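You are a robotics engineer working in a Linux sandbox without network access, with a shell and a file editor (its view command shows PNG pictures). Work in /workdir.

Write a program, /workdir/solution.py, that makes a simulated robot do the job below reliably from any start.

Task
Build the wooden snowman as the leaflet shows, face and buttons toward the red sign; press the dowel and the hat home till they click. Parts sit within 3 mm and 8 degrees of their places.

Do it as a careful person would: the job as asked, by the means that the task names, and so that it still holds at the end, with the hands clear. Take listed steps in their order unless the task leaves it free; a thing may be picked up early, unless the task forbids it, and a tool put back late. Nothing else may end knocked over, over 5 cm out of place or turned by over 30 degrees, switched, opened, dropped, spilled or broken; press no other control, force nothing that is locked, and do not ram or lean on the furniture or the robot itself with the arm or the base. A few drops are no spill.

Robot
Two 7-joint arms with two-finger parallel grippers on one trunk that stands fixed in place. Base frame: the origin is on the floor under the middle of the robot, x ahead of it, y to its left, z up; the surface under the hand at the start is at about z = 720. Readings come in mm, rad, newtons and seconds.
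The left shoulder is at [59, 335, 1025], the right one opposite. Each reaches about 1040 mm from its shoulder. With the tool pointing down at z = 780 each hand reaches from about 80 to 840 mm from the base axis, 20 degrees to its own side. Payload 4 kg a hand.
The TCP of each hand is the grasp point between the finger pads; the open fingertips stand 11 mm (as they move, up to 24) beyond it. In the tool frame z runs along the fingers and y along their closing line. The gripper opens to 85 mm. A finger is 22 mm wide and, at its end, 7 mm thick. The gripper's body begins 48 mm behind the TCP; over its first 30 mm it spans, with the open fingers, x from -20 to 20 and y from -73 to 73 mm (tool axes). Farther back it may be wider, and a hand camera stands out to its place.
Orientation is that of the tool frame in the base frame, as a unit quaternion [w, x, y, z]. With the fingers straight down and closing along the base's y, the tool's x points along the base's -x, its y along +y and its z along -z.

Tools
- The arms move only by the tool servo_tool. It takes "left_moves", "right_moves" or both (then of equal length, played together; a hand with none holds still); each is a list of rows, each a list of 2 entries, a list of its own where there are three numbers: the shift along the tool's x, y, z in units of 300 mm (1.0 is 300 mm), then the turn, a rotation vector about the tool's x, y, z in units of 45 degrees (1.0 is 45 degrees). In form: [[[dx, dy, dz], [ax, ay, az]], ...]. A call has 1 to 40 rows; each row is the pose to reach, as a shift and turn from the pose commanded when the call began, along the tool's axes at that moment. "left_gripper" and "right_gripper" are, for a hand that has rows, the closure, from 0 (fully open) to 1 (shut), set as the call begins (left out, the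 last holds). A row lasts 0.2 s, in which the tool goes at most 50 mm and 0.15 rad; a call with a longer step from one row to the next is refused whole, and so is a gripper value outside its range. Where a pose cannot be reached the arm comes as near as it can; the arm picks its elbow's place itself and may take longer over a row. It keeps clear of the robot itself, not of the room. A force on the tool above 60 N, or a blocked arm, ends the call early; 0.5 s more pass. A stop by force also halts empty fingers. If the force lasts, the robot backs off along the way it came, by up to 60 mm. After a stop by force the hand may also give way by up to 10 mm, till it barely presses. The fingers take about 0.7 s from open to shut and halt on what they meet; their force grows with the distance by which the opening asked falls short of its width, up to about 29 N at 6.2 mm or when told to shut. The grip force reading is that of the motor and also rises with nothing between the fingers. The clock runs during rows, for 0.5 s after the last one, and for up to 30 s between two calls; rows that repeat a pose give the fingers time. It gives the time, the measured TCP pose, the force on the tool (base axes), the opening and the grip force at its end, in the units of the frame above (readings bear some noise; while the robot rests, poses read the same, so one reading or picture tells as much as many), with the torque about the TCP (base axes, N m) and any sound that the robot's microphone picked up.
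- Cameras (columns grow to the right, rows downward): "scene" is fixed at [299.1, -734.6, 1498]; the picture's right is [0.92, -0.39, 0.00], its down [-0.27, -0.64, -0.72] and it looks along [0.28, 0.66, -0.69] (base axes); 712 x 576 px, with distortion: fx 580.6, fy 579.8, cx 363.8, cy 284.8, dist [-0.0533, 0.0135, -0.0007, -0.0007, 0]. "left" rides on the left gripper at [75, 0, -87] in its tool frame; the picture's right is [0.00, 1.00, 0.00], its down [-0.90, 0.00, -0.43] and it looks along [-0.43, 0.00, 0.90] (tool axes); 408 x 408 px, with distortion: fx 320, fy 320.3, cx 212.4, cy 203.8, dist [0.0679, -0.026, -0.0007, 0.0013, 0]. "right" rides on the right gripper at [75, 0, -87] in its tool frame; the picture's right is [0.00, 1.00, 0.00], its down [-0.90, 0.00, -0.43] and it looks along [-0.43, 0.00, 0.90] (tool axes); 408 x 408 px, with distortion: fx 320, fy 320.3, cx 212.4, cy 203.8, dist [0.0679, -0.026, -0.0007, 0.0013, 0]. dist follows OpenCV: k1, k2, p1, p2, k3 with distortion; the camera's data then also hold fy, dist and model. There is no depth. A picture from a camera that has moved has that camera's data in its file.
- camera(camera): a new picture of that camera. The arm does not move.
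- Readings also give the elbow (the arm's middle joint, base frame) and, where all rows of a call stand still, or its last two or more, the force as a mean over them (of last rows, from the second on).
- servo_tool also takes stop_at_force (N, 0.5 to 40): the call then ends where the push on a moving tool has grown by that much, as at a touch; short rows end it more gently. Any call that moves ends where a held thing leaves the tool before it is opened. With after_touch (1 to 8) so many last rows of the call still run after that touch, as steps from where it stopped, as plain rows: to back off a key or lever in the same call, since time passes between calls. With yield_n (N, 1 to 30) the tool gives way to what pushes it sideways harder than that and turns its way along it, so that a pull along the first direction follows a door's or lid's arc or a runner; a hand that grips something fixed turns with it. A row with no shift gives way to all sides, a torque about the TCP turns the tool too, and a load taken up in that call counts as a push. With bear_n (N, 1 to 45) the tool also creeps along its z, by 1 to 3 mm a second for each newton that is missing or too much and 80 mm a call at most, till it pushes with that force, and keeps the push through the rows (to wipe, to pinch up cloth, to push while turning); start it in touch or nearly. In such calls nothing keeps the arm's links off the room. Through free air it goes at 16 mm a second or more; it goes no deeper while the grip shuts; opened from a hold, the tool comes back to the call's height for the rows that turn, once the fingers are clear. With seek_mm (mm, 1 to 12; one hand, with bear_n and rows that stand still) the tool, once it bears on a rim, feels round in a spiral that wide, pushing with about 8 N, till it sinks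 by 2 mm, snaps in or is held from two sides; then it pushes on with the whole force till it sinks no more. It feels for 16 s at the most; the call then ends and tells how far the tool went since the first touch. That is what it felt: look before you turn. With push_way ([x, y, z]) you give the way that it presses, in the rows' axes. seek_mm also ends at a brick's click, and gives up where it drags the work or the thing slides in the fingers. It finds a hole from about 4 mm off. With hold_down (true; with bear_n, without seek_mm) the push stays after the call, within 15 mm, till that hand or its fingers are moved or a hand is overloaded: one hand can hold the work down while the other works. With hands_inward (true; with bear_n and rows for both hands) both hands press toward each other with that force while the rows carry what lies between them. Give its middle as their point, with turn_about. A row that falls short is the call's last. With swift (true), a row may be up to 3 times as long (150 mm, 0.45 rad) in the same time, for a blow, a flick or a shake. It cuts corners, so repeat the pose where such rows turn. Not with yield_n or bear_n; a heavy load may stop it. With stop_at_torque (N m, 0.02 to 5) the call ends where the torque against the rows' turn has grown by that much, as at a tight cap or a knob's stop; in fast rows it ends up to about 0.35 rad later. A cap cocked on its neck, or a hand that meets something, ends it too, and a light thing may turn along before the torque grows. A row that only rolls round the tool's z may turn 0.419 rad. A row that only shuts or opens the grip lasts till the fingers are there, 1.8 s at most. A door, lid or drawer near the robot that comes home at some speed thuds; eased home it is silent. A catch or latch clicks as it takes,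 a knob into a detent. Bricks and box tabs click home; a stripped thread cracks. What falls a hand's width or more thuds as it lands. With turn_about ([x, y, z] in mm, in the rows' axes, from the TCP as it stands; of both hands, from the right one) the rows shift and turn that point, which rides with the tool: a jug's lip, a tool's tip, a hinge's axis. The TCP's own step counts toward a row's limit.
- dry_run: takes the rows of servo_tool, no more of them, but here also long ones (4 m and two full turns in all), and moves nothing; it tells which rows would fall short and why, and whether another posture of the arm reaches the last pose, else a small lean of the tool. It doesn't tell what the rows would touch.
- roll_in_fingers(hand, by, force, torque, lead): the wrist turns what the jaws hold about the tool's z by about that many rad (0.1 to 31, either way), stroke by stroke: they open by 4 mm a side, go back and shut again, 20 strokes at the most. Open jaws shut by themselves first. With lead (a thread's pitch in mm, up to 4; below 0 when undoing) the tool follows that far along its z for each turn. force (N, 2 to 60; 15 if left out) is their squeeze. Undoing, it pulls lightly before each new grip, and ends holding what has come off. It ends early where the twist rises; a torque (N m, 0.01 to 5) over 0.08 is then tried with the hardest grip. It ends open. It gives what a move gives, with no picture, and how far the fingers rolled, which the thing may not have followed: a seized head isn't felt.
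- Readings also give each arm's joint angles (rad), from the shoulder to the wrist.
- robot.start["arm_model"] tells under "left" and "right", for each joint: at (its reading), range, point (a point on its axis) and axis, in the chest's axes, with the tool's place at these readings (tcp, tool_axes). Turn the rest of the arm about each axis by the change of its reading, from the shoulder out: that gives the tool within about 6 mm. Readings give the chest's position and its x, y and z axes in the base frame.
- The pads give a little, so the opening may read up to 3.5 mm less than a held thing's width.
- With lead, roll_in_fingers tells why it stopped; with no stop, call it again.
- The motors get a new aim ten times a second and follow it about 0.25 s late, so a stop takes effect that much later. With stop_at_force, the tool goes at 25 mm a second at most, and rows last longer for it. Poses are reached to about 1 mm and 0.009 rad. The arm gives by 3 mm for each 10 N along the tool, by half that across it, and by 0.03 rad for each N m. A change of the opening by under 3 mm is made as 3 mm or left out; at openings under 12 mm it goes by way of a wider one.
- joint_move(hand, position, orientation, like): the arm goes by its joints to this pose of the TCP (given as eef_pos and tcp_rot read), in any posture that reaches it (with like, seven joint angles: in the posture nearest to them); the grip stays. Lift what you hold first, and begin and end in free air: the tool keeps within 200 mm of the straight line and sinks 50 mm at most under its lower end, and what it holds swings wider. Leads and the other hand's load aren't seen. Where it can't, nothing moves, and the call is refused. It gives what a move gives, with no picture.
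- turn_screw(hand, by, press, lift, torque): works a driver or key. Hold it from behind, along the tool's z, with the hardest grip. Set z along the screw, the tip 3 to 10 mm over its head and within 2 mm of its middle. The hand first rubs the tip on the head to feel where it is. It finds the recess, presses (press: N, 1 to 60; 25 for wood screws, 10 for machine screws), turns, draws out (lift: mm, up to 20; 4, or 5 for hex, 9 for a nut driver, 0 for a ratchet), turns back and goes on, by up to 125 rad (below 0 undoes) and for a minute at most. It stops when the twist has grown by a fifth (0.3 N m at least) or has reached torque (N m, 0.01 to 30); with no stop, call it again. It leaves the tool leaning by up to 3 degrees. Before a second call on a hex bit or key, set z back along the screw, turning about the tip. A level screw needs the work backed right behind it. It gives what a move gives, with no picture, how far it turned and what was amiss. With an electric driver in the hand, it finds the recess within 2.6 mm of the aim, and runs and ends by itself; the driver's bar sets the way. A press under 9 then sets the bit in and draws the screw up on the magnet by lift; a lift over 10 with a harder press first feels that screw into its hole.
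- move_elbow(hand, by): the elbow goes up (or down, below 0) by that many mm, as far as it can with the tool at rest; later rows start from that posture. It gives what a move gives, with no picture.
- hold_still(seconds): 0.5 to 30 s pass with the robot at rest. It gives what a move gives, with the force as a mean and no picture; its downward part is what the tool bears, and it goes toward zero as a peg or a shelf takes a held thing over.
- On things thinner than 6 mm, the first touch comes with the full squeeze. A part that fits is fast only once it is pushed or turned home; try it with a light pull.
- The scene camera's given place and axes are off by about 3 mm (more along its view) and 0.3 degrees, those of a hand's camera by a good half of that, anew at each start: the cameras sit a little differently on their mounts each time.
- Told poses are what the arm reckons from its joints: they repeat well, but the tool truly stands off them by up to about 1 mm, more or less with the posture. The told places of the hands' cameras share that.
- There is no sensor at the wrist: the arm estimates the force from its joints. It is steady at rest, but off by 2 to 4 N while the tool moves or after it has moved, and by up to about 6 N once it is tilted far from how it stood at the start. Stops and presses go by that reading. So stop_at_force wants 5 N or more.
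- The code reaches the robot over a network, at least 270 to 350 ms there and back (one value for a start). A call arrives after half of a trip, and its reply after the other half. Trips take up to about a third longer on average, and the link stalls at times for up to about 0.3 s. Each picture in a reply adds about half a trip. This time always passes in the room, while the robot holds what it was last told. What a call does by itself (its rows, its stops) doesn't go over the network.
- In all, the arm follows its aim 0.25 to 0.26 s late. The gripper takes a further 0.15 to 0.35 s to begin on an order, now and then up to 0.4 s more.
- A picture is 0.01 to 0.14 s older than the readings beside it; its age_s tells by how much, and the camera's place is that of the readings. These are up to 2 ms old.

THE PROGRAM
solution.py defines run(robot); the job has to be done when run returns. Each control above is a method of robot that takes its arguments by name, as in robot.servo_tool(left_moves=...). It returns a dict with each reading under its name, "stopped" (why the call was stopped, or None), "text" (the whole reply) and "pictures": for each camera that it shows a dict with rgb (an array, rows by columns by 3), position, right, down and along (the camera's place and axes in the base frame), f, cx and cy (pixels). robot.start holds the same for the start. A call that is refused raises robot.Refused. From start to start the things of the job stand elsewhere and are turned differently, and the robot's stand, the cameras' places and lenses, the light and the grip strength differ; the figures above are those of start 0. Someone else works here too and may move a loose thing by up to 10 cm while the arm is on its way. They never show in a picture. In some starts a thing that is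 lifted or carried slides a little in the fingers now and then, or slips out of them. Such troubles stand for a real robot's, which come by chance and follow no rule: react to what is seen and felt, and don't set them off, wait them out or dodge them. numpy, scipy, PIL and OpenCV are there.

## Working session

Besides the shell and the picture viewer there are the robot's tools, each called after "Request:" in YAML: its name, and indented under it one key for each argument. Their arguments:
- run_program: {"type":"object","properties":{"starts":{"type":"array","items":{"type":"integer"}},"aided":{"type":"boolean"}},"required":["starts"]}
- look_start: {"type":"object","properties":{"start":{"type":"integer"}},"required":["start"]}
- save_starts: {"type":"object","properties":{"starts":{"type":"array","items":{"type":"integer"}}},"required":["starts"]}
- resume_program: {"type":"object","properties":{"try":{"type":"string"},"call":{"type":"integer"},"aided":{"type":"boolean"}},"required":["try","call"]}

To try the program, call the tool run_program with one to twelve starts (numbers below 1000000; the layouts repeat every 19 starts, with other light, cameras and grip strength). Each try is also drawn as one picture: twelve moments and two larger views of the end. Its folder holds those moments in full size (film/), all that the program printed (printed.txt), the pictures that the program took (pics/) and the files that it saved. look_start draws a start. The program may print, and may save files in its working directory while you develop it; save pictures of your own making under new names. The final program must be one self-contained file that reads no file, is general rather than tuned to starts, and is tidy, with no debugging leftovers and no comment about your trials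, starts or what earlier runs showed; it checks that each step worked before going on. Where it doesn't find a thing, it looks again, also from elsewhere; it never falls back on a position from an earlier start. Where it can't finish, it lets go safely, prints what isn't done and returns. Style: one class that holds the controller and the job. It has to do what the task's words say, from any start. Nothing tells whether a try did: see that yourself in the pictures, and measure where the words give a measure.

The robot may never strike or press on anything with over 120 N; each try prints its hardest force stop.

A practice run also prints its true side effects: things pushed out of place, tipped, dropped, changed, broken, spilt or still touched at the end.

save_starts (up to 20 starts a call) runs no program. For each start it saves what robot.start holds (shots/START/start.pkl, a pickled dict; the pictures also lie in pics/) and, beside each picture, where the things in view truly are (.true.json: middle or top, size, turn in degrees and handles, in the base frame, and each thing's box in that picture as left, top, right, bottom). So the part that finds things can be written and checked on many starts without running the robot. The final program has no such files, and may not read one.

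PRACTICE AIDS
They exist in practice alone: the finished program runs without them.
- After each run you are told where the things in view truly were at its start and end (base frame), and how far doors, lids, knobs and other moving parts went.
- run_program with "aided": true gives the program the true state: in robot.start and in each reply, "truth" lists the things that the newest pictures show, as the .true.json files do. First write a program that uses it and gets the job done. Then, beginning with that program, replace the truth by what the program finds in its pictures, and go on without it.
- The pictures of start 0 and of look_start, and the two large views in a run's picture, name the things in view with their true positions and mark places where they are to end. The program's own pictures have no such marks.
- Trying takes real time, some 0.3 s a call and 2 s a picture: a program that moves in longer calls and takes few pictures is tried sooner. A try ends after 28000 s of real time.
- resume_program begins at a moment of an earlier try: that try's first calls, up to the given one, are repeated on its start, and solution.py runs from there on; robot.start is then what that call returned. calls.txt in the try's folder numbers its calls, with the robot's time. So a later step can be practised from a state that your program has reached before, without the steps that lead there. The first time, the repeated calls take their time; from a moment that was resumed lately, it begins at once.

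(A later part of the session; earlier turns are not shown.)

```bash
cd /workdir && cp dev/final_084.py solution.py && wc -l src/*.py && cat src/g_job.py | head -420
```

```text
   240 src/a_geometry.py
   211 src/b_parts.py
   410 src/c_vision.py
   303 src/e_motion.py
   243 src/f_look.py
   688 src/g_job.py
     4 src/z_run.py
  2099 total

    # ------------------------------------------------------------ planning

    def seat(self, name):
        """The pose in which the leaflet shows a part."""
        if name in PLUGGED:
            host, way, distance = PLUGGED[name]
            return self.where[host] @ along(way * distance, way, Z)
        return self.where['stand'] @ pose(Z * STACKED[name])

    def is_mounted(self, name, frame):
        """Whether a part at this pose is in the stand, on the dowel or in its socket, home or not."""
        if name in PLUGGED and PLUGGED[name][0] not in self.built or name != 'dowel' and 'dowel' not in self.built:
            return False
        offset = inverse(self.seat(name)) @ frame
        return norm(place(offset)[:2]) < 10 and abs(offset[2, 2]) > 0.9 and place(offset)[2] > -6 \
            and self.depth(name, frame) > 0

    def depth(self, name, frame):
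        """How far a part's leading end is past the mouth."""
        return (place(frame) - self.mouth(name)) @ self.way_in(name) + PARTS[name].half

    def mouth(self, name):
        """Where a part's leading end meets what it goes onto or into."""
        host = HOSTS[name]
        way, reach = (PLUGGED[name][1], PARTS[host].radius) if name in PLUGGED else (Z, PARTS[host].half)
        return place(self.where[host] @ pose(way * reach))

    def way_in(self, name):
        return -self.seat(name)[:3, 2]

    def way_out(self, name, frame):
        """The straight shift that takes a part from a pose into free air."""
        if not self.is_mounted(name, frame):
            return frame[:3, 2] * 45 if name == 'dowel' and frame[2, 2] > 0.9 else Z * 25
        return self.mouth(name) - self.way_in(name) * (PARTS[name].half + 10) - place(frame)

    def grasps(self, name, frame):
        """The tool poses, in a part's frame, that take it as deep as the fingertips may go, and their costs."""
        part, mounted = PARTS[name], self.is_mounted(name, frame)
        on_rest = self.on_rest(name, frame)
        up, height = Z, frame[2, 3] - (BOARD if on_rest or mounted and name in PLUGGED else underside(part, frame))
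        if name == 'scarf':
            up, height = frame[:3, 2], math.inf if self.under_head(name) else part.half
        corners = box(pose(), 11, part.radius + 12, 0)
        tools, costs = [], []
        for hold, spare, cost in holds(name, on_rest, self.under_head(name)):
            hold = turn(Z * bearing(frame[2]) * (name in PLUGGED)) @ hold
            at = frame @ hold
            if at[2, 2] < (0.1 if mounted else -0.35) and abs(at[2, 1]) < 0.5:
                room = height + ((carried(at, corners) - place(frame)) @ up).min() - min(2, 0.06 * height)
                short = max(0, -room / max(-at[:3, 2] @ up, 0.1))
                if short < spare:
                    tools.append(hold @ pose(-Z * (short + fingertip(self.jaws(name)[0]))))
                    costs.append(cost + 60 / (spare + 2 - short) + 100 * abs(at[2, 1]))
        return np.array(tools).reshape(-1, 4, 4), np.array(costs)

    def rate(self, hand, name, frame, tools):
        """The cost of each way to hold a part at a pose and on the way out of it; infinite where it can't be done."""
        costs, at = np.full(len(tools), np.inf), frame @ tools
        fair = (at[:, 2, 2] < 0.2) & (abs(at[:, 2, 1]) < 0.95)
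        if fair.any():
            at = at[fair]
            out = Z if name in self.built else self.way_out(name, frame)
            goals = np.concatenate([at, moved(at, out), at @ pose(-Z * 50)])
            joints, room = postures(self.arms[hand], goals)
            core = carried(frame, np.outer((-1, 0, 1), Z * PARTS[name].half))
            under = [rest for rest, thing in self.rests.items() if distance_from(*thing, core).min() < 6]
            gap = np.minimum(*(self.clearance(hand, joints, opening, (name, *under, 'other arm'))
                               for opening in self.jaws(name)))
            each = np.where((room > 0.15) & (gap > 0.3), cramp(room) + 2 * np.maximum(10 - gap, 0), np.inf)
            costs[fair] = each.reshape(3, -1).max(0)
        return costs

    def jaws(self, name):
        """The opening at which a part is held, and the one with which the fingers come and go."""
        part = PARTS[name]
        if self.under_head(name):
            return TAILS_WIDTH, TAILS_WIDTH + 8
        return part.width, 2 * part.radius + min(16, 2.5 * part.radius)

    def seats(self, name, hand):
        """The poses on the snowman to which a hand could bring a part next, with their costs."""
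        part, seat, frame = PARTS[name], self.seat(name), self.where[name]
        if name in PLUGGED:
            return [(seat @ PROUD @ turn(Z * roll * SIDE[hand] * (name == 'nose')), 60 - roll) for roll in (60, 52)]
        if part.round:
            return [(seat @ turn(Z * yaw), 0) for yaw in range(0, 360, 30)]
        off = abs(turn_of(inverse(seat) @ frame)[2]) if self.is_mounted(name, frame) and frame[2, 2] > 0 else 360
        yaws = [*range(-180, -30, 30), -30, -20, -10, 10, 20, *range(30, 180, 30)]
        return [(seat, 0)] + [(seat @ turn(Z * yaw), 100 + abs(yaw)) for yaw in yaws if abs(yaw) < off - 10]

    def stopovers(self, name):
        """The poses on the board from which a part may be easier to bring to its seat, with their costs."""
        frame = self.where[name]
        ways = [] if name == 'dowel' and frame[2, 2] > 0.9 else [pose(axes=frame[:3, :3])]
        roll = turn(Z * bearing(frame[2]) * (name in PLUGGED))
        if name in PLUGGED:
            ways = [along((0, 0, 0), X, Z) @ inverse(roll)]
        elif name != 'dowel':
            tipped = [turn(heading(bearing(frame[:3, 2]) + a) * 90) @ ways[0] for a in range(0, 360, 45)]
            ways += [pose()] + [way for way in tipped if way[2, 2] > frame[2, 2] + 0.7]
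        for way in sorted(ways, key=lambda way: -way[2, 2]):
            for target in self.on_board(name, way):
                if name in (*PLUGGED, 'scarf'):
                    yield target, self.best_move(name, target @ roll, self.seats).cost
                else:
                    yield target, -200 * way[2, 2] - 60 * way[2, 0]

    def on_board(self, name, attitude):
        """Poses of a part, tilted like this, at the two places in reach of both hands that lie most freely."""
        spots = np.array([(x, y, BOARD) for x in range(460, 620, 20) for y in range(-240, 241, 20)], float)
        room = np.minimum(self.gaps(spots + Z * 15), [2 * self.within_board(spot) for spot in spots])
        way = pose(axes=attitude[:3, :3])
        return [pose(spots[side][room[side].argmax()] - Z * underside(PARTS[name], way)) @ turn(Z * yaw) @ way
                for side in (spots[:, 1] > 0, spots[:, 1] < 0) for yaw in range(0, 360, 60)]

    def reluctance(self, poses, spread):
        """The cost of poses within so many mm and degrees of those tried before in this step; at last infinite."""
        offsets = [inverse(earlier) @ poses for earlier in self.tried]
        tries = sum(norm(place(offset)) + norm(turn_of(offset)) < spread for offset in offsets)
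        return np.where(tries < 6, 25 * tries, np.inf)

    def best_move(self, name, frame, targets):
        """The best hand and grip that bring a part from a pose to one of its targets, and that target."""
        best = Record(cost=np.inf)
        tools, costs = self.grasps(name, frame)
        if len(tools):
            costs = costs + self.reluctance(frame @ tools, 25)
        for hand in HANDS:
            pick = costs + self.rate(hand, name, frame, tools)
            for target, cost in targets(name, hand):
                usable = np.flatnonzero(pick + cost < best.cost)
                totals = cost + pick[usable] + self.rate(hand, name, target, tools[usable])
                if totals.min(initial=np.inf) < best.cost:
                    grip = inverse(tools[usable[totals.argmin()]])
                    best = Record(cost=totals.min(), hand=hand, grip=grip, target=target)
        return best

    def plan(self, name):
        """How to bring a part to its seat, or else to a stopover; the cost is infinite if there is no way."""
        direct = self.best_move(name, self.where[name], self.seats)
        if direct.cost < SHAKY or name in self.built:
            return direct
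        stopovers = list(self.stopovers(name))
        detour = self.best_move(name, self.where[name], lambda *_: stopovers)
        return detour if detour.cost < direct.cost + SHAKY / 4 else direct

    # ------------------------------------------------------------ handling

    def take(self, name, hand, grip):
        """Takes hold of a part, after a last look that it is still there."""
        part, frame = PARTS[name], self.where[name]
        self.tried.append(frame @ inverse(grip))
        if not self.go(hand, self.tried[-1] @ pose(-Z * 50), self.jaws(name)[1]):
            raise RuntimeError(f'there is no free way to the {name}')
        view = self.unhidden(self.picture(hand), frame, (name,))
        spread = [2, 2, 0.2, 0, 0, 0 if part.round else 1]
        seen, share = recognised(self.model(name, frame), [frame], [view], spread, 20)
        self.trace(name, seen, share, 0, [view])
        sight = unit(place(frame) - place(view.camera))
        across = np.cross(sight, np.cross(place(seen) - place(frame), sight))
        if share < 0.45 or norm(across) > 5:
            raise RuntimeError(f'the {name} is no longer where it was')
        seen = moved(frame, across * [0.5, 0.5, 0])
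        at = seen @ inverse(grip)
        self.move(hand, at @ pose(-Z * 9), step=12)
        if self.push(hand, at, at[:3, 2], 3, step=5) > 4:
            self.tried += [at, at]
            self.draw_back(hand, name)
            raise RuntimeError(f'the fingers met something on their way to the {name}')
        self.grip(name, hand, seen)

    def grip(self, name, hand, frame):
        """Shuts the fingers on a part that lies between them."""
        width = self.jaws(name)[0]
        if PARTS[name].soft:
            self.squeeze(hand, width - 1)
        else:
            self.set_opening(hand, 0)
        if not -5 < self.opening(hand) - width < 2:
            self.draw_back(hand, name)
            raise RuntimeError(f'the fingers missed the {name}')
        grip = inverse(self.tool(hand)) @ frame
        self.held[hand] = Record(name=name, grip=moved(grip, -Y * grip[1, 3]), width=self.opening(hand),
                                 taken_at=self.tool(hand))
        del self.where[name]

    def let_go(self, hand):
        """Opens the fingers and draws them back."""
        load, self.held[hand] = self.held[hand], None
        self.where[load.name] = self.tool(hand) @ load.grip
        self.draw_back(hand, load.name)

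    def draw_back(self, hand, name):
        """Opens the fingers just wide enough for a part and takes them off it."""
        self.set_opening(hand, self.jaws(name)[1])
        self.move(hand, self.aim[hand] @ pose(-Z * 45), step=12)

    def see_load(self, hand, view):
        """Measures how the held part sits in the fingers, in a view from either hand; tells what share of it fits."""
        load, at = self.held[hand], self.tool(hand)
        frame = at @ load.grip
        part = PARTS[load.name]
        if part.soft:
            part = squashed(part, load.grip[1, :3], self.opening(hand))
        elif load.name in PLUGGED and self.is_mounted(load.name, frame):
            part = cut(part, self.depth(load.name, frame) + 2 - part.half, 99)
        axes = along(place(frame), Z - at[:3, 1] * at[2, 1], np.cross(at[:3, 1], Z))[:3, :3]
        spread = [2, 0, 2, 0, 3, 0] if view.hand != hand else [0, 0.6, 0, 0, 0, 2] if load.name in PLUGGED \
            else [0.6, 0.6, 2, 1, 2, 3]
        seen, share = fit(part, frame, [view], spread, axes)
        if share < 0.85 and load.name in STACKED:
            starts = [moved(frame, axes @ [ahead, 0, up]) for ahead in (-3, 0, 3) for up in (-5, 0, 5)]
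            slid = max((fit(part, start, [view], spread, axes) for start in starts), key=lambda entry: entry[1])
            if slid[1] > share + 0.1:
                seen, share = slid
        if share < 0.7 and (load.name in STACKED or view.hand != hand):
            starts = [turned(frame, axes[:, 1] * angle, place(at) + axes[:, 2] * 10) for angle in range(-30, 31, 10)]
            fits = [fit(part, match(part, start, view, 30, level=False)[1], [view], [4, 1, 4, 2, 6, 2], axes)
                    for start in starts]
            slid = max(fits, key=lambda entry: entry[1])
            if slid[1] > max(0.55, share + 0.12) and (view.hand == hand or self.confirms(hand, part, slid[0])):
                seen, share = slid
        self.trace(load.name, seen, share, 0, [view], part)
        if share > 0.45:
            load.grip = inverse(at) @ seen
        return share

    def confirms(self, hand, part, frame):
        """Whether a hand's own camera shows the part that it holds at this pose."""
        return fit(part, frame, [self.picture(hand)], [0.7, 0.7, 0.7, 1.5, 1.5, 1.5], reaches=(4, 2.5, 1.5))[1] > 0.65

    def hover(self, hand, target, elsewhere):
        """Brings the held part near its target, to where the hand's camera sees past it to the mouth."""
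        load = self.held[hand]
        part, mouth = PARTS[load.name], self.mouth(load.name)
        at = moved(target, self.way_out(load.name, target)) @ inverse(load.grip)
        shifts = np.array(list(itertools.product(range(-60, 61, 12), range(-60, 61, 12), (0, 20, 40))))
        shifts = np.concatenate([shifts - at[:3, 2] * back for back in (0, 60, 120)])
        sights = (mouth - place(at) - shifts) @ at[:3, :3] - CAMERA_AT
        between = CAMERA_AT + sights[:, None] * np.linspace(0.3, 1, 24)[:, None]
        balls = gripper_balls(self.opening(hand))
        if load.name == 'scarf':
            balls = np.vstack([balls, [[*tail.mean(0), 10] for tail in solids_of(part, load.grip)[1:]]])
        gap = np.minimum(distance_from(part, load.grip, between),
                         (norm(between[..., None, :] - balls[:, :3]) - balls[:, 3]).min(-1) - 2)
        if load.name in PLUGGED:
            gap = np.minimum(gap, 6 + self.gaps(carried(at, between) + shifts[:, None], (HOSTS[load.name],)))
        off_centre = np.degrees(np.arccos(unit(sights) @ CAMERA_WAY))
        usable = (gap.min(-1) > 9) & (off_centre < 26)
        if elsewhere:
            usable &= norm(place(at) + shifts - place(self.aim[hand])) > 30
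        end_on = (unit(sights) @ at[2, :3] < -0.91) & (HOSTS[load.name] == 'dowel')
        costs = np.where(usable, norm(shifts) + off_centre + 60 * end_on, np.inf)
        choices = [(moved(at, shifts[i]), costs[i]) for i in np.argsort(costs)[:120] if usable[i]]
        if not self.go_to_best(hand, choices, margin=5):
            raise RuntimeError(f'there is no free way to the snowman with the {load.name}')

    def see_host(self, host, view, least):
        """Measures the stand and a part on it in a view; tells whether at least this share of that part fitted."""
        for name in dict.fromkeys(('stand', host)):
            frame = self.where[name]
            model = DOWEL_TOP if name == 'dowel' else self.model(name, frame)
            top = frame @ pose(Z * model.half)
            spread = [2, 2, 0.3, 1, 1, 3] if model.colour == 'white' else [2, 2, 0.3, 0, 0, 0]
            seen, share = recognised(model, [frame], [self.unhidden(view, top, (name,))], spread, 12)
            self.trace(name, seen, share, 0, [view], model)
            if share < least and name == host:
                return False
            if name == 'dowel':
                foot = place(self.seat(name) @ FOOT)
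                way = unit(place(seen @ pose(Z * model.half)) - foot)
                self.where[name] = along(foot + way * model.half, way)
            elif name == host and name != 'stand':
                self.where[name] = seen
            elif share > 0.6:
                self.set_stand(seen)
        return True

    def sight(self, hand, attitude=pose()):
        """Measures the held part and what it goes onto or into; if need be from elsewhere, or after a search."""
        load = self.held[hand]
        for attempt, least in enumerate((0.78, 0.72, 0.66, 0.6)):
            if attempt == 2:
                self.go(hand, moved(load.taken_at, Z * 120))
                self.find_stand()
            self.hover(hand, self.seat(load.name) @ attitude, attempt % 2)
            view = self.picture(hand)
            if self.see_load(hand, view) <= 0.45 and load.name in STACKED:
                raise RuntimeError(f'cannot see how the {load.name} sits in the fingers')
            view = covered(view, solids_of(PARTS[load.name], view.tool @ load.grip), 4)
            if self.see_host(HOSTS[load.name], view, least):
                return
        raise RuntimeError(f'cannot see the {HOSTS[load.name]}')

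    def feel_foot(self, hand, target):
        """Measures how far the held dowel stands out of the fingers, by touching the stand beside the hole."""
        load = self.held[hand]
        above = moved(target, self.way_out('dowel', target) + Y * 14) @ inverse(load.grip)
        self.move(hand, moved(above, Z * 3), step=12)
        if self.push(hand, moved(above, -Z * 20), -Z, 4, place(load.grip @ FOOT)) > 1:
            load.grip = load.grip @ pose(Z * self.depth('dowel', self.tool(hand) @ load.grip))
        self.trace_push('dowel foot', load.grip[2, 3])
        self.move(hand, moved(self.aim[hand], Z * 13), step=8)

    def insert(self, hand, target):
        """Brings the held part onto the dowel or into the stand, trying around the place seen if it meets the rim."""
        load = self.held[hand]
        name, attitude = load.name, inverse(self.seat(load.name)) @ target
        for ahead, aside in ((0, 0), (-1.3, 0), (1.3, 0), (0, 1.3), (0, -1.3), (-2.6, 0), (2.6, 0), (0, 0)):
            self.sight(hand, attitude)
            target, way = self.seat(name) @ attitude, self.way_in(name)
            if name == 'dowel':
                self.feel_foot(hand, target)
            home = target @ inverse(load.grip)
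            across = home[:3, 1]
            entry = moved(home, self.way_out(name, target) + aside * across + ahead * np.cross(across, way))
            if postures(self.arms[hand], [entry])[1] < 0.05:
                raise RuntimeError(f'the {hand} hand cannot bring the {name} in as it sits in the fingers')
            lead = place(inverse(home) @ moved(target, way * PARTS[name].half))
            self.move(hand, moved(entry, -way * 3), step=12)
            self.push(hand, moved(entry, way * 16), way, {'dowel': 16, 'crown': 8}.get(name, 4), lead)
            if PARTS[name].soft and (self.see_load(hand, self.picture(hand)) < 0.6
                                     or (self.tool(hand) @ load.grip)[2, 2] < 0.97):
                self.move(hand, moved(entry, -way * 15), step=6)
                raise RuntimeError(f'the {name} has tipped in the fingers')
            self.trace_push(name, 6 - self.depth(name, self.tool(hand) @ load.grip))
            entered = self.depth(name, self.tool(hand) @ load.grip) > 3
            if entered and name in PRESSED:
                self.push(hand, moved(home, way * 2), way, 16)
                self.trace_push(name, -self.depth(name, self.tool(hand) @ load.grip))
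                if self.depth(name, self.tool(hand) @ load.grip) > 6.5:
                    return
            elif entered and self.push(hand, moved(entry, way * 25), way, 10, lead, step=4) < 4:
                self.move(hand, moved(home, -way * min(7, (place(home) - place(entry)) @ way - 25)), step=6)
                self.push(hand, home, way, 3, step=4)
                self.trace_push(name, -self.depth(name, self.tool(hand) @ load.grip))
                return
            self.move(hand, entry, step=6)
        raise RuntimeError(f'the {name} does not go in')

    def watch(self, hand, least):
        """Measures the held part and its host from the side, with the other hand.

        Tells whether the host showed, and at least this share of the part."""
        load = self.held[hand]
        host, way = HOSTS[load.name], self.way_in(load.name)
        best_rise = 25 if load.name == 'nose' else 5
        eyes = [(heading(bearing(way) + side * aside, rise), 1.5 * abs(aside - 95) + abs(rise - best_rise))
                for side in (1, -1) for aside in range(65, 126, 10) for rise in (5, 15, 25, 35, 45)]
        view = self.look(self.mouth(load.name), eyes, 140, [OTHER[hand]], (host,))
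        near_side = np.sign((inverse(self.tool(hand)) @ view.camera)[1, 3])
        view = covered(view, finger_solids(self.tool(hand), self.opening(hand), [near_side]), 4)
        held, frame, sides = self.tool(hand) @ load.grip, self.where[host], self.model(host, self.where[host])
        past = self.unhidden(covered(view, solids_of(PARTS[load.name], held), 6), frame, (host,))
        axes = along(place(frame), Z, way)[:3, :3]
        seen, share = max((fit(sides, moved(frame, axes[:, 0] * shift), [past], [3, 0, 2, 0, 1, 0], axes)
                           for shift in (0, -4, 4, 8)), key=lambda entry: entry[1])
        self.trace(host, seen, share, 0, [past], sides)
        if share < 0.5:
            return False
        level = Z * (frame[2, 3] - seen[2, 3])
        self.where[host], view.camera = moved(seen, level), moved(view.camera, level)
        return self.see_load(hand, self.unhidden(view, held, ())) >= least

    def plug(self, hand):
        """Plugs the held part in while the other hand holds the snowman down, and lets go once it is seen to be in."""
        load, other = self.held[hand], OTHER[hand]
        name = load.name
        full = self.depth(name, self.seat(name))

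        def at(depth, up=0, aside=0):
            return self.seat(name) @ pose((up, aside, full - depth)) @ inverse(load.grip)

        def reached():
            return self.depth(name, self.tool(hand) @ load.grip)

        def advance(goal):
            self.push(hand, goal, self.way_in(name), 4, place(load.grip @ pose(-Z * PARTS[name].half)))
            self.trace_push(name, -reached())

        def watched(least):
            with contextlib.suppress(LookupError):
                return self.watch(hand, least)
            return True
        for offset in ((0, 0), (0, 0), (0, 1.3), (0, -1.3), (1.1, 0), (-1.1, 0)):
            if not self.is_mounted(name, self.tool(hand) @ load.grip):
                self.sight(hand)
                if not self.go(hand, at(-12)):
                    raise RuntimeError(f'there is no free way to the snowman with the {name}')
            if not watched(0.45):
                raise RuntimeError(f'cannot see the {name} at its socket')
            self.prodded.add(name)
            with contextlib.ExitStack() as helping:
                with contextlib.suppress(LookupError):
                    helping.enter_context(self.pressing('crown', 10, [other], [at(reached()), at(full)]))
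                if reached() < 7.5:
                    self.move(hand, at(-6, *offset), step=6)
                    advance(at(6.5, *offset))
                if reached() >= 5:
                    advance(at(full + 1, *offset))
            if reached() >= 7.5 and watched(0) and reached() >= 6:
                return self.let_go(hand)
            self.move(hand, at(-12), step=6)
        raise RuntimeError(f'the {name} does not go in')

    def pinch(self):
        """Presses the nose home by pinching it and the head, which leaves the loose stand where it is."""
        way = self.way_in('nose')
        back = place(self.where['head']) + way * PARTS['head'].radius
        span, now = ((back - place(frame)) @ way + PARTS['nose'].half
                     for frame in (self.seat('nose'), self.where['nose']))
        middle = back - way * now / 2
        tilts = (72, 69) if self.built & set(TWIGS) else (85, 80, 90)
        choices = [(tool(middle - Z * (90 - tilt) / 8, bearing(way) + side * 90, tilt, roll) @ pose(-Z * 69),
                    abs(tilt - tilts[0]) + 20 * (roll == 0)) for side in (1, -1) for tilt in tilts for roll in (180, 0)]
        hand = self.nearest_to(middle, choices, FULL_OPENING, 5)
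        self.park(OTHER[hand])
        start = self.aim[hand]
```

```bash
cd /workdir && ls -d */ | tr '\n' ' '; ls runs 2>/dev/null | tail -30; cat dev/tl.sh
```

```text
dev/ pics/ runs/ shots/ simout/ src/ src_046/ src_047/ src_051/ src_055/ src_062/ src_068/ src_073/ src_078/ src_080/ src_084/ start0/ v/ 079_start275
079_start277
080_start278
080_start279
080_start280
080_start281
080_start282
080_start283
080_start284
080_start285
080_start286
080_start287
080_start288
080_start289
081_start280
082_start280
083_start280
084_start290
084_start291
084_start292
084_start293
084_start294
084_start295
084_start296
084_start297
084_start298
084_start299
084_start300
084_start301
085_start299
#!/bin/bash
# tl.sh RUNDIR lo hi : timeline of a final run with picture numbers
python - "$@" <<'P'
import sys,glob,os
d=sorted(glob.glob('/workdir/runs/'+sys.argv[1]))[0]; lo,hi=int(sys.argv[2]),int(sys.argv[3])
pics=sorted((os.path.basename(f)[:-4] for f in glob.glob(d+'/pics/*.png') if not os.path.basename(f).startswith('000')),key=lambda s:int(s.split('_')[0]))
p=0;k=0;out=''
for l in open(d+'/calls.txt'):
    w=l.split(); n=int(w[0]); t=float(w[1])
    if w[3]=='camera':
        if lo<=n<=hi: out+=f'\n{n}({t:.0f}s)[{pics[k] if k<len(pics) else "?"}] '
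        k+=1
    elif lo<=n<=hi: out+=('J' if w[3]=='joint_move' else '')+f'{t-p:.1f} '
    p=t
print(out)
P
```

```bash
cd /workdir && sed -n 420,700p src/g_job.py
```

```text
        start = self.aim[hand]
        self.move(hand, start @ pose(Z * 60), step=10)
        self.set_opening(hand, span - 5)
        self.trace_push('nose', self.opening(hand))
        if span - 3 < self.opening(hand) < span + 0.8:
            self.home.add('nose')
        self.set_opening(hand, FULL_OPENING)
        self.move(hand, start, step=12)
        self.where['nose'] = self.seat('nose')

    def press_twigs(self):
        """Presses both twigs home at once, each hand bearing the other one's push."""
        twigs, end = dict(zip(HANDS, TWIGS)), pose(Z * PARTS['left twig'].half)
        for hand, name in twigs.items():
            at = tool(place(self.where[name] @ end), bearing(self.way_in(name)), 90 - ARM_ELEVATION, 180)
            self.nearest_to(place(at), [(at @ pose(-Z * (fingertip(0) + 15)), 0)], 0, 5, [hand])

        def advance(shifts):
            rows = [[[0, 0, shift / 300], [0, 0, 0]] for shift in shifts]
            self.note(self.robot.servo_tool(left_moves=rows, right_moves=rows))
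            self.aim = {hand: self.tool(hand) for hand in HANDS}
        advance([5, 10, *range(12, 27), 26, 26])
        short = sum((place(self.seat(name) @ end) - place(self.tool(hand) @ pose(Z * fingertip(0)))) @ self.way_in(name)
                    for hand, name in twigs.items())
        self.trace_push('twigs', short)
        if -4.5 < short < 0.8:
            self.home.update(TWIGS)
        advance([*range(-1, -15, -2), -20, -35, -50, -50])

    def spin(self, hand, target):
        """Turns the held part on the dowel, as far toward the target as the arm can."""
        lift = Z * (0 if 'crown' in self.built else 1.5)
        start = moved(self.aim[hand], lift)
        frame = self.tool(hand) @ self.held[hand].grip
        angle = wrapped(bearing(target[:3, 0]) - bearing(frame[:3, 0]))
        path = [turned(start, Z * a, place(frame)) for a in np.linspace(0, angle, 2 + int(abs(angle) / 4))]
        while len(path) > 1 and followed(self.arms[hand], self.joints(hand), path) is None:
            path.pop()
        self.servo(hand, path + [moved(path[-1], -lift)] * 2)

    def set_down(self, hand, targets):
        """Stands the held part on the board, at the handiest of some poses."""
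        load = self.held[hand]
        if not self.go_to_best(hand, [(moved(at @ inverse(load.grip), Z * 25), 0) for at in targets], margin=0):
            raise LookupError('there is no free way to a free place on the board')
        target = moved(self.aim[hand] @ load.grip, -Z * 25)
        self.see_load(hand, self.picture(hand))
        self.push(hand, target @ inverse(load.grip), -Z, 3, step=6)

    def strokes(self, name):
        """Where the fingertips could start to push a part to freer room, along the pose's x; the best come first."""
        part, frame = PARTS[name], self.where[name]
        level = BOARD + 2 + 2 * PARTS['stand'].half * (underside(part, frame) > BOARD + 14)
        core = carried(frame, np.outer(np.linspace(-1, 1, 17), Z * part.half))
        strokes = []
        for way, aside in itertools.product(RING[::2], (0, 6, -6, 14, -14, 24, -24)):
            lane = along((*place(frame)[:2], level), Z, way) @ pose(Y * aside)
            ahead, beside, _ = carried(inverse(lane), core[2:-2]).T
            met = ahead[abs(beside) < part.radius + 3]
            gain = (self.gaps(core + way * SWEEP, (name,)) - self.gaps(core, (name,))).mean()
            if len(met) and gain > 3:
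                start = lane @ pose(X * (met.min() - part.radius - part.half / 4 - 16))
                if underside(part, frame) < BOARD - 4 and self.within_board(place(start)) < -15:
                    start = moved(start, Z * (TABLE - BOARD))
                distance = norm(place(start) + way * SWEEP - WITHIN_REACH)
                strokes.append((0.2 * distance + abs(aside) - gain + self.reluctance(start, 40), start))
        return [start for _, start in sorted(strokes, key=lambda stroke: stroke[0])]

    def sweep(self, name):
        """Pushes a loose part that no grip fits toward free room, with the tips of the shut fingers."""
        balls = gripper_balls(0)
        for start in [] if self.is_mounted(name, self.where[name]) else self.strokes(name):
            way = start[:3, 0]
            path = np.linspace(0, SWEEP + 15, 10)[:, None, None] * way
            choices = [(at @ pose(-Z * 25), tilt) for at, tilt in touches(place(start))
                       if (self.gaps(carried(at, balls[:, :3]) + path, (name,)) > balls[:, 3] + 1).all()
                       and (self.gaps(carried(at, balls[:, :3])) > balls[:, 3]).all()]
            with contextlib.suppress(LookupError):
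                hand = self.nearest_to(place(start), choices, 0, 3)
                self.tried.append(start)
                self.park(OTHER[hand])
                self.move(hand, self.aim[hand] @ pose(Z * 25), step=8)
                self.push(hand, moved(self.aim[hand], path[-1, 0]), way, 6, step=7)
                self.move(hand, moved(self.aim[hand], -way * 3) @ pose(-Z * 30), step=8)
                self.where[name] = moved(self.where[name], way * SWEEP / 2)
                return
        self.tried.clear()
        raise RuntimeError(f'no hand can get at the {name}')

    def carry(self, name):
        """Takes a part and brings it to its seat, or else to a place from which that is easier."""
        for other in [other for other in STEPS if other not in (name, *self.built) and other in self.where]:
            if distance_from(PARTS[other], self.where[other], place(self.where[name])) < PARTS[name].girth + 25:
                self.inspect(other)
        plan = self.plan(name)
        if plan.cost == np.inf:
            return self.sweep(name)
        hand, frame = plan.hand, self.where[name]
        self.trace_plan(name, plan)
        self.park(OTHER[hand])
        self.take(name, hand, plan.grip)
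        if not self.is_mounted(name, plan.target):
            self.move(hand, moved(self.aim[hand], self.way_out(name, frame)), step=10)
            self.set_down(hand, [plan.target])
        elif name in PLUGGED:
            if not self.is_mounted(name, frame):
                self.move(hand, moved(self.aim[hand], self.way_out(name, frame)), step=10)
            self.held[hand].grip = self.held[hand].grip @ inverse(plan.target) @ self.seat(name) @ PROUD
            return self.plug(hand)
        elif self.is_mounted(name, frame) and frame[2, 2] * plan.target[2, 2] > 0.9:
            self.home.discard('nose')
            self.spin(hand, plan.target)
        else:
            self.move(hand, moved(self.aim[hand], self.way_out(name, frame)), step=10)
            self.insert(hand, plan.target)
        self.let_go(hand)

    @contextlib.contextmanager
    def pressing(self, name, limit, hands=HANDS, others=()):
        """Presses on top of a part with the tips of the shut fingers, clear of these poses of the other hand.

        A part that is pressed for its own sake is also brought onto the stand's axis."""
        top = pose(Z * PARTS[name].half)
        end, home = place(self.where[name] @ top), place(self.seat(name) @ top)
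        own, wide = gripper_balls(0), gripper_balls(25)
        choices = []
        for at, tilt in touches(end):
            gap = min([50] + [(norm(carried(at, own[:, :3])[:, None] - carried(other, wide[:, :3]))
                               - own[:, 3:] - wide[:, 3]).min() for other in others])
            if gap > 12:
                choices.append((moved(at, Z * 12), tilt + 4 * max(0, 28 - gap)))
        hand = self.nearest_to(end, choices, 0, 3, hands)
        at = moved(self.aim[hand], -Z * 12)
        tip = place(inverse(at) @ pose(end))
        self.push(hand, moved(at, -Z * 1.5), -Z, 1.5, tip, step=4)
        shift = np.zeros(3) if others else home - end
        self.push(hand, moved(at, shift - Z * 3), -Z, limit, tip, stay=True)
        self.trace_push(name, place(self.tool(hand))[2] - place(at)[2] + 3)
        self.where[name] = moved(self.where[name], shift)
        try:
            yield
        finally:
            self.move(hand, self.slack[hand], step=8)
            self.move(hand, moved(self.aim[hand], Z * 25), step=8)

    def press(self, name):
        """Presses a part home."""
        with self.pressing(name, 48 if self.awaits_click(name) else 10):
            self.presses[name] += 1

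    def awaits_click(self, name):
        return name in PRESSED and name not in self.home and self.presses[name] < 5

    # ------------------------------------------------------------ the job

    def amend(self, name):
        """Does the next thing that a part needs as it was last seen; tells whether it needed anything."""
        frame = self.where[name]
        offset = inverse(self.seat(name)) @ frame
        proud, aside, twist = place(offset)[2], norm(place(offset)[:2]), abs(turn_of(offset)[2])
        loose = not self.is_mounted(name, frame) or offset[2, 2] < 0 or name in TWIGS and (proud > 6 or twist > 20)
        if loose and name in self.prodded:
            self.prodded.remove(name)
            self.do_step(HOSTS[name])
        elif loose:
            self.home.discard(name)
            del self.presses[name]
            self.carry(name)
        elif name == 'nose' and (name not in self.home or proud > (3.5 if self.handled[-1] == name else 1.6)):
            self.pinch()
        elif name == TWIGS[-1] and not self.home.issuperset(TWIGS):
            self.press_twigs()
        elif self.awaits_click(name) or name == 'crown' and aside > 2:
            self.press(name)
        elif name in STACKED and name not in (*PRESSED, *self.built) and proud > 2:
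            self.press(name)
        elif name in FACING and twist > LEEWAY[name] + 2 * self.under_head(name):
            self.carry(name)
        else:
            return False
        self.handled.append(name)
        return True

    def put_away(self, hand):
        """Stands the held part on the board, if need be after drawing the arm in, or else just below the hand."""
        load = self.held[hand]
        for _ in range(2):
            with contextlib.suppress(LookupError):
                return self.set_down(hand, self.on_board(load.name, load.taken_at @ load.grip))
            self.move(hand, self.aim[hand] @ pose(-Z * 40))
            self.move(hand, moved(self.aim[hand], unit(self.arms[hand].points[1] - place(self.aim[hand])) * 80))
        drop = underside(PARTS[load.name], self.tool(hand) @ load.grip) - TABLE
        self.push(hand, moved(self.aim[hand], -Z * drop), -Z, 3, step=6)

    def free_hands(self):
        """Puts down whatever the hands hold."""
        for hand, load in self.held.items():
            if load and not self.is_mounted(load.name, self.tool(hand) @ load.grip):
                self.put_away(hand)
            if load:
                self.let_go(hand)

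    @contextlib.contextmanager
    def attempt(self, what):
        """Reports whatever goes wrong inside instead of passing it on."""
        try:
            yield
        except Exception as trouble:
            print(f'{what}: {trouble}')

    def do_step(self, name):
        """Works on one step of the leaflet until its part is seen to be right; tells whether it is."""
        self.tried.clear()
        for again in range(TRIES):
            with self.attempt(name):
                self.free_hands()
                if again:
                    self.find_stand()
                self.locate(name)
                if not self.amend(name):
                    self.built.add(name)
                    return True
        return False

    def prepare(self):
        """Finds the things and gets to know the cameras; tells whether it could."""
        for round_number in range(5):
            with self.attempt('first look'):
                self.where.clear()
                self.survey(round_number)
                if 'stand' not in self.where:
                    raise RuntimeError('cannot find the stand')
                for hand in HANDS:
                    if hand not in self.calibrated:
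                        self.calibrate(hand)
                return True
        return False

    def review(self, names):
        """Looks built parts over and rights them, till a round needs no handling; tells which stay wrong."""
        for _ in range(3):
            handled, wrong = len(self.handled), []
            for name in names:
                self.built -= {name} & set(PLUGGED)
                if not self.do_step(name):
                    wrong.append(name)
            if len(self.handled) == handled:
                break
        return wrong

    def follow_leaflet(self):
        """Takes the steps in their order, and tells which are not done."""
        for number, name in enumerate(STEPS):
            if name == 'head':
                self.review(FACING[:-1])
            if not self.do_step(name):
                return STEPS[number:]
        return self.review((*FACING, 'crown', *PLUGGED))

    def build(self):
        """Does the job, clears the hands away and tells how it went."""
        undone = self.follow_leaflet() if self.prepare() else STEPS
        with self.attempt('letting go'):
            self.free_hands()
        for hand in HANDS:
            with self.attempt(f'{hand} hand'):
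                self.park(hand)
        undone = undone or [f'the click of the {name}' for name in PRESSED if name not in self.home]
        print('Not done: ' + ', '.join(undone) if undone else 'The snowman is built.')
```

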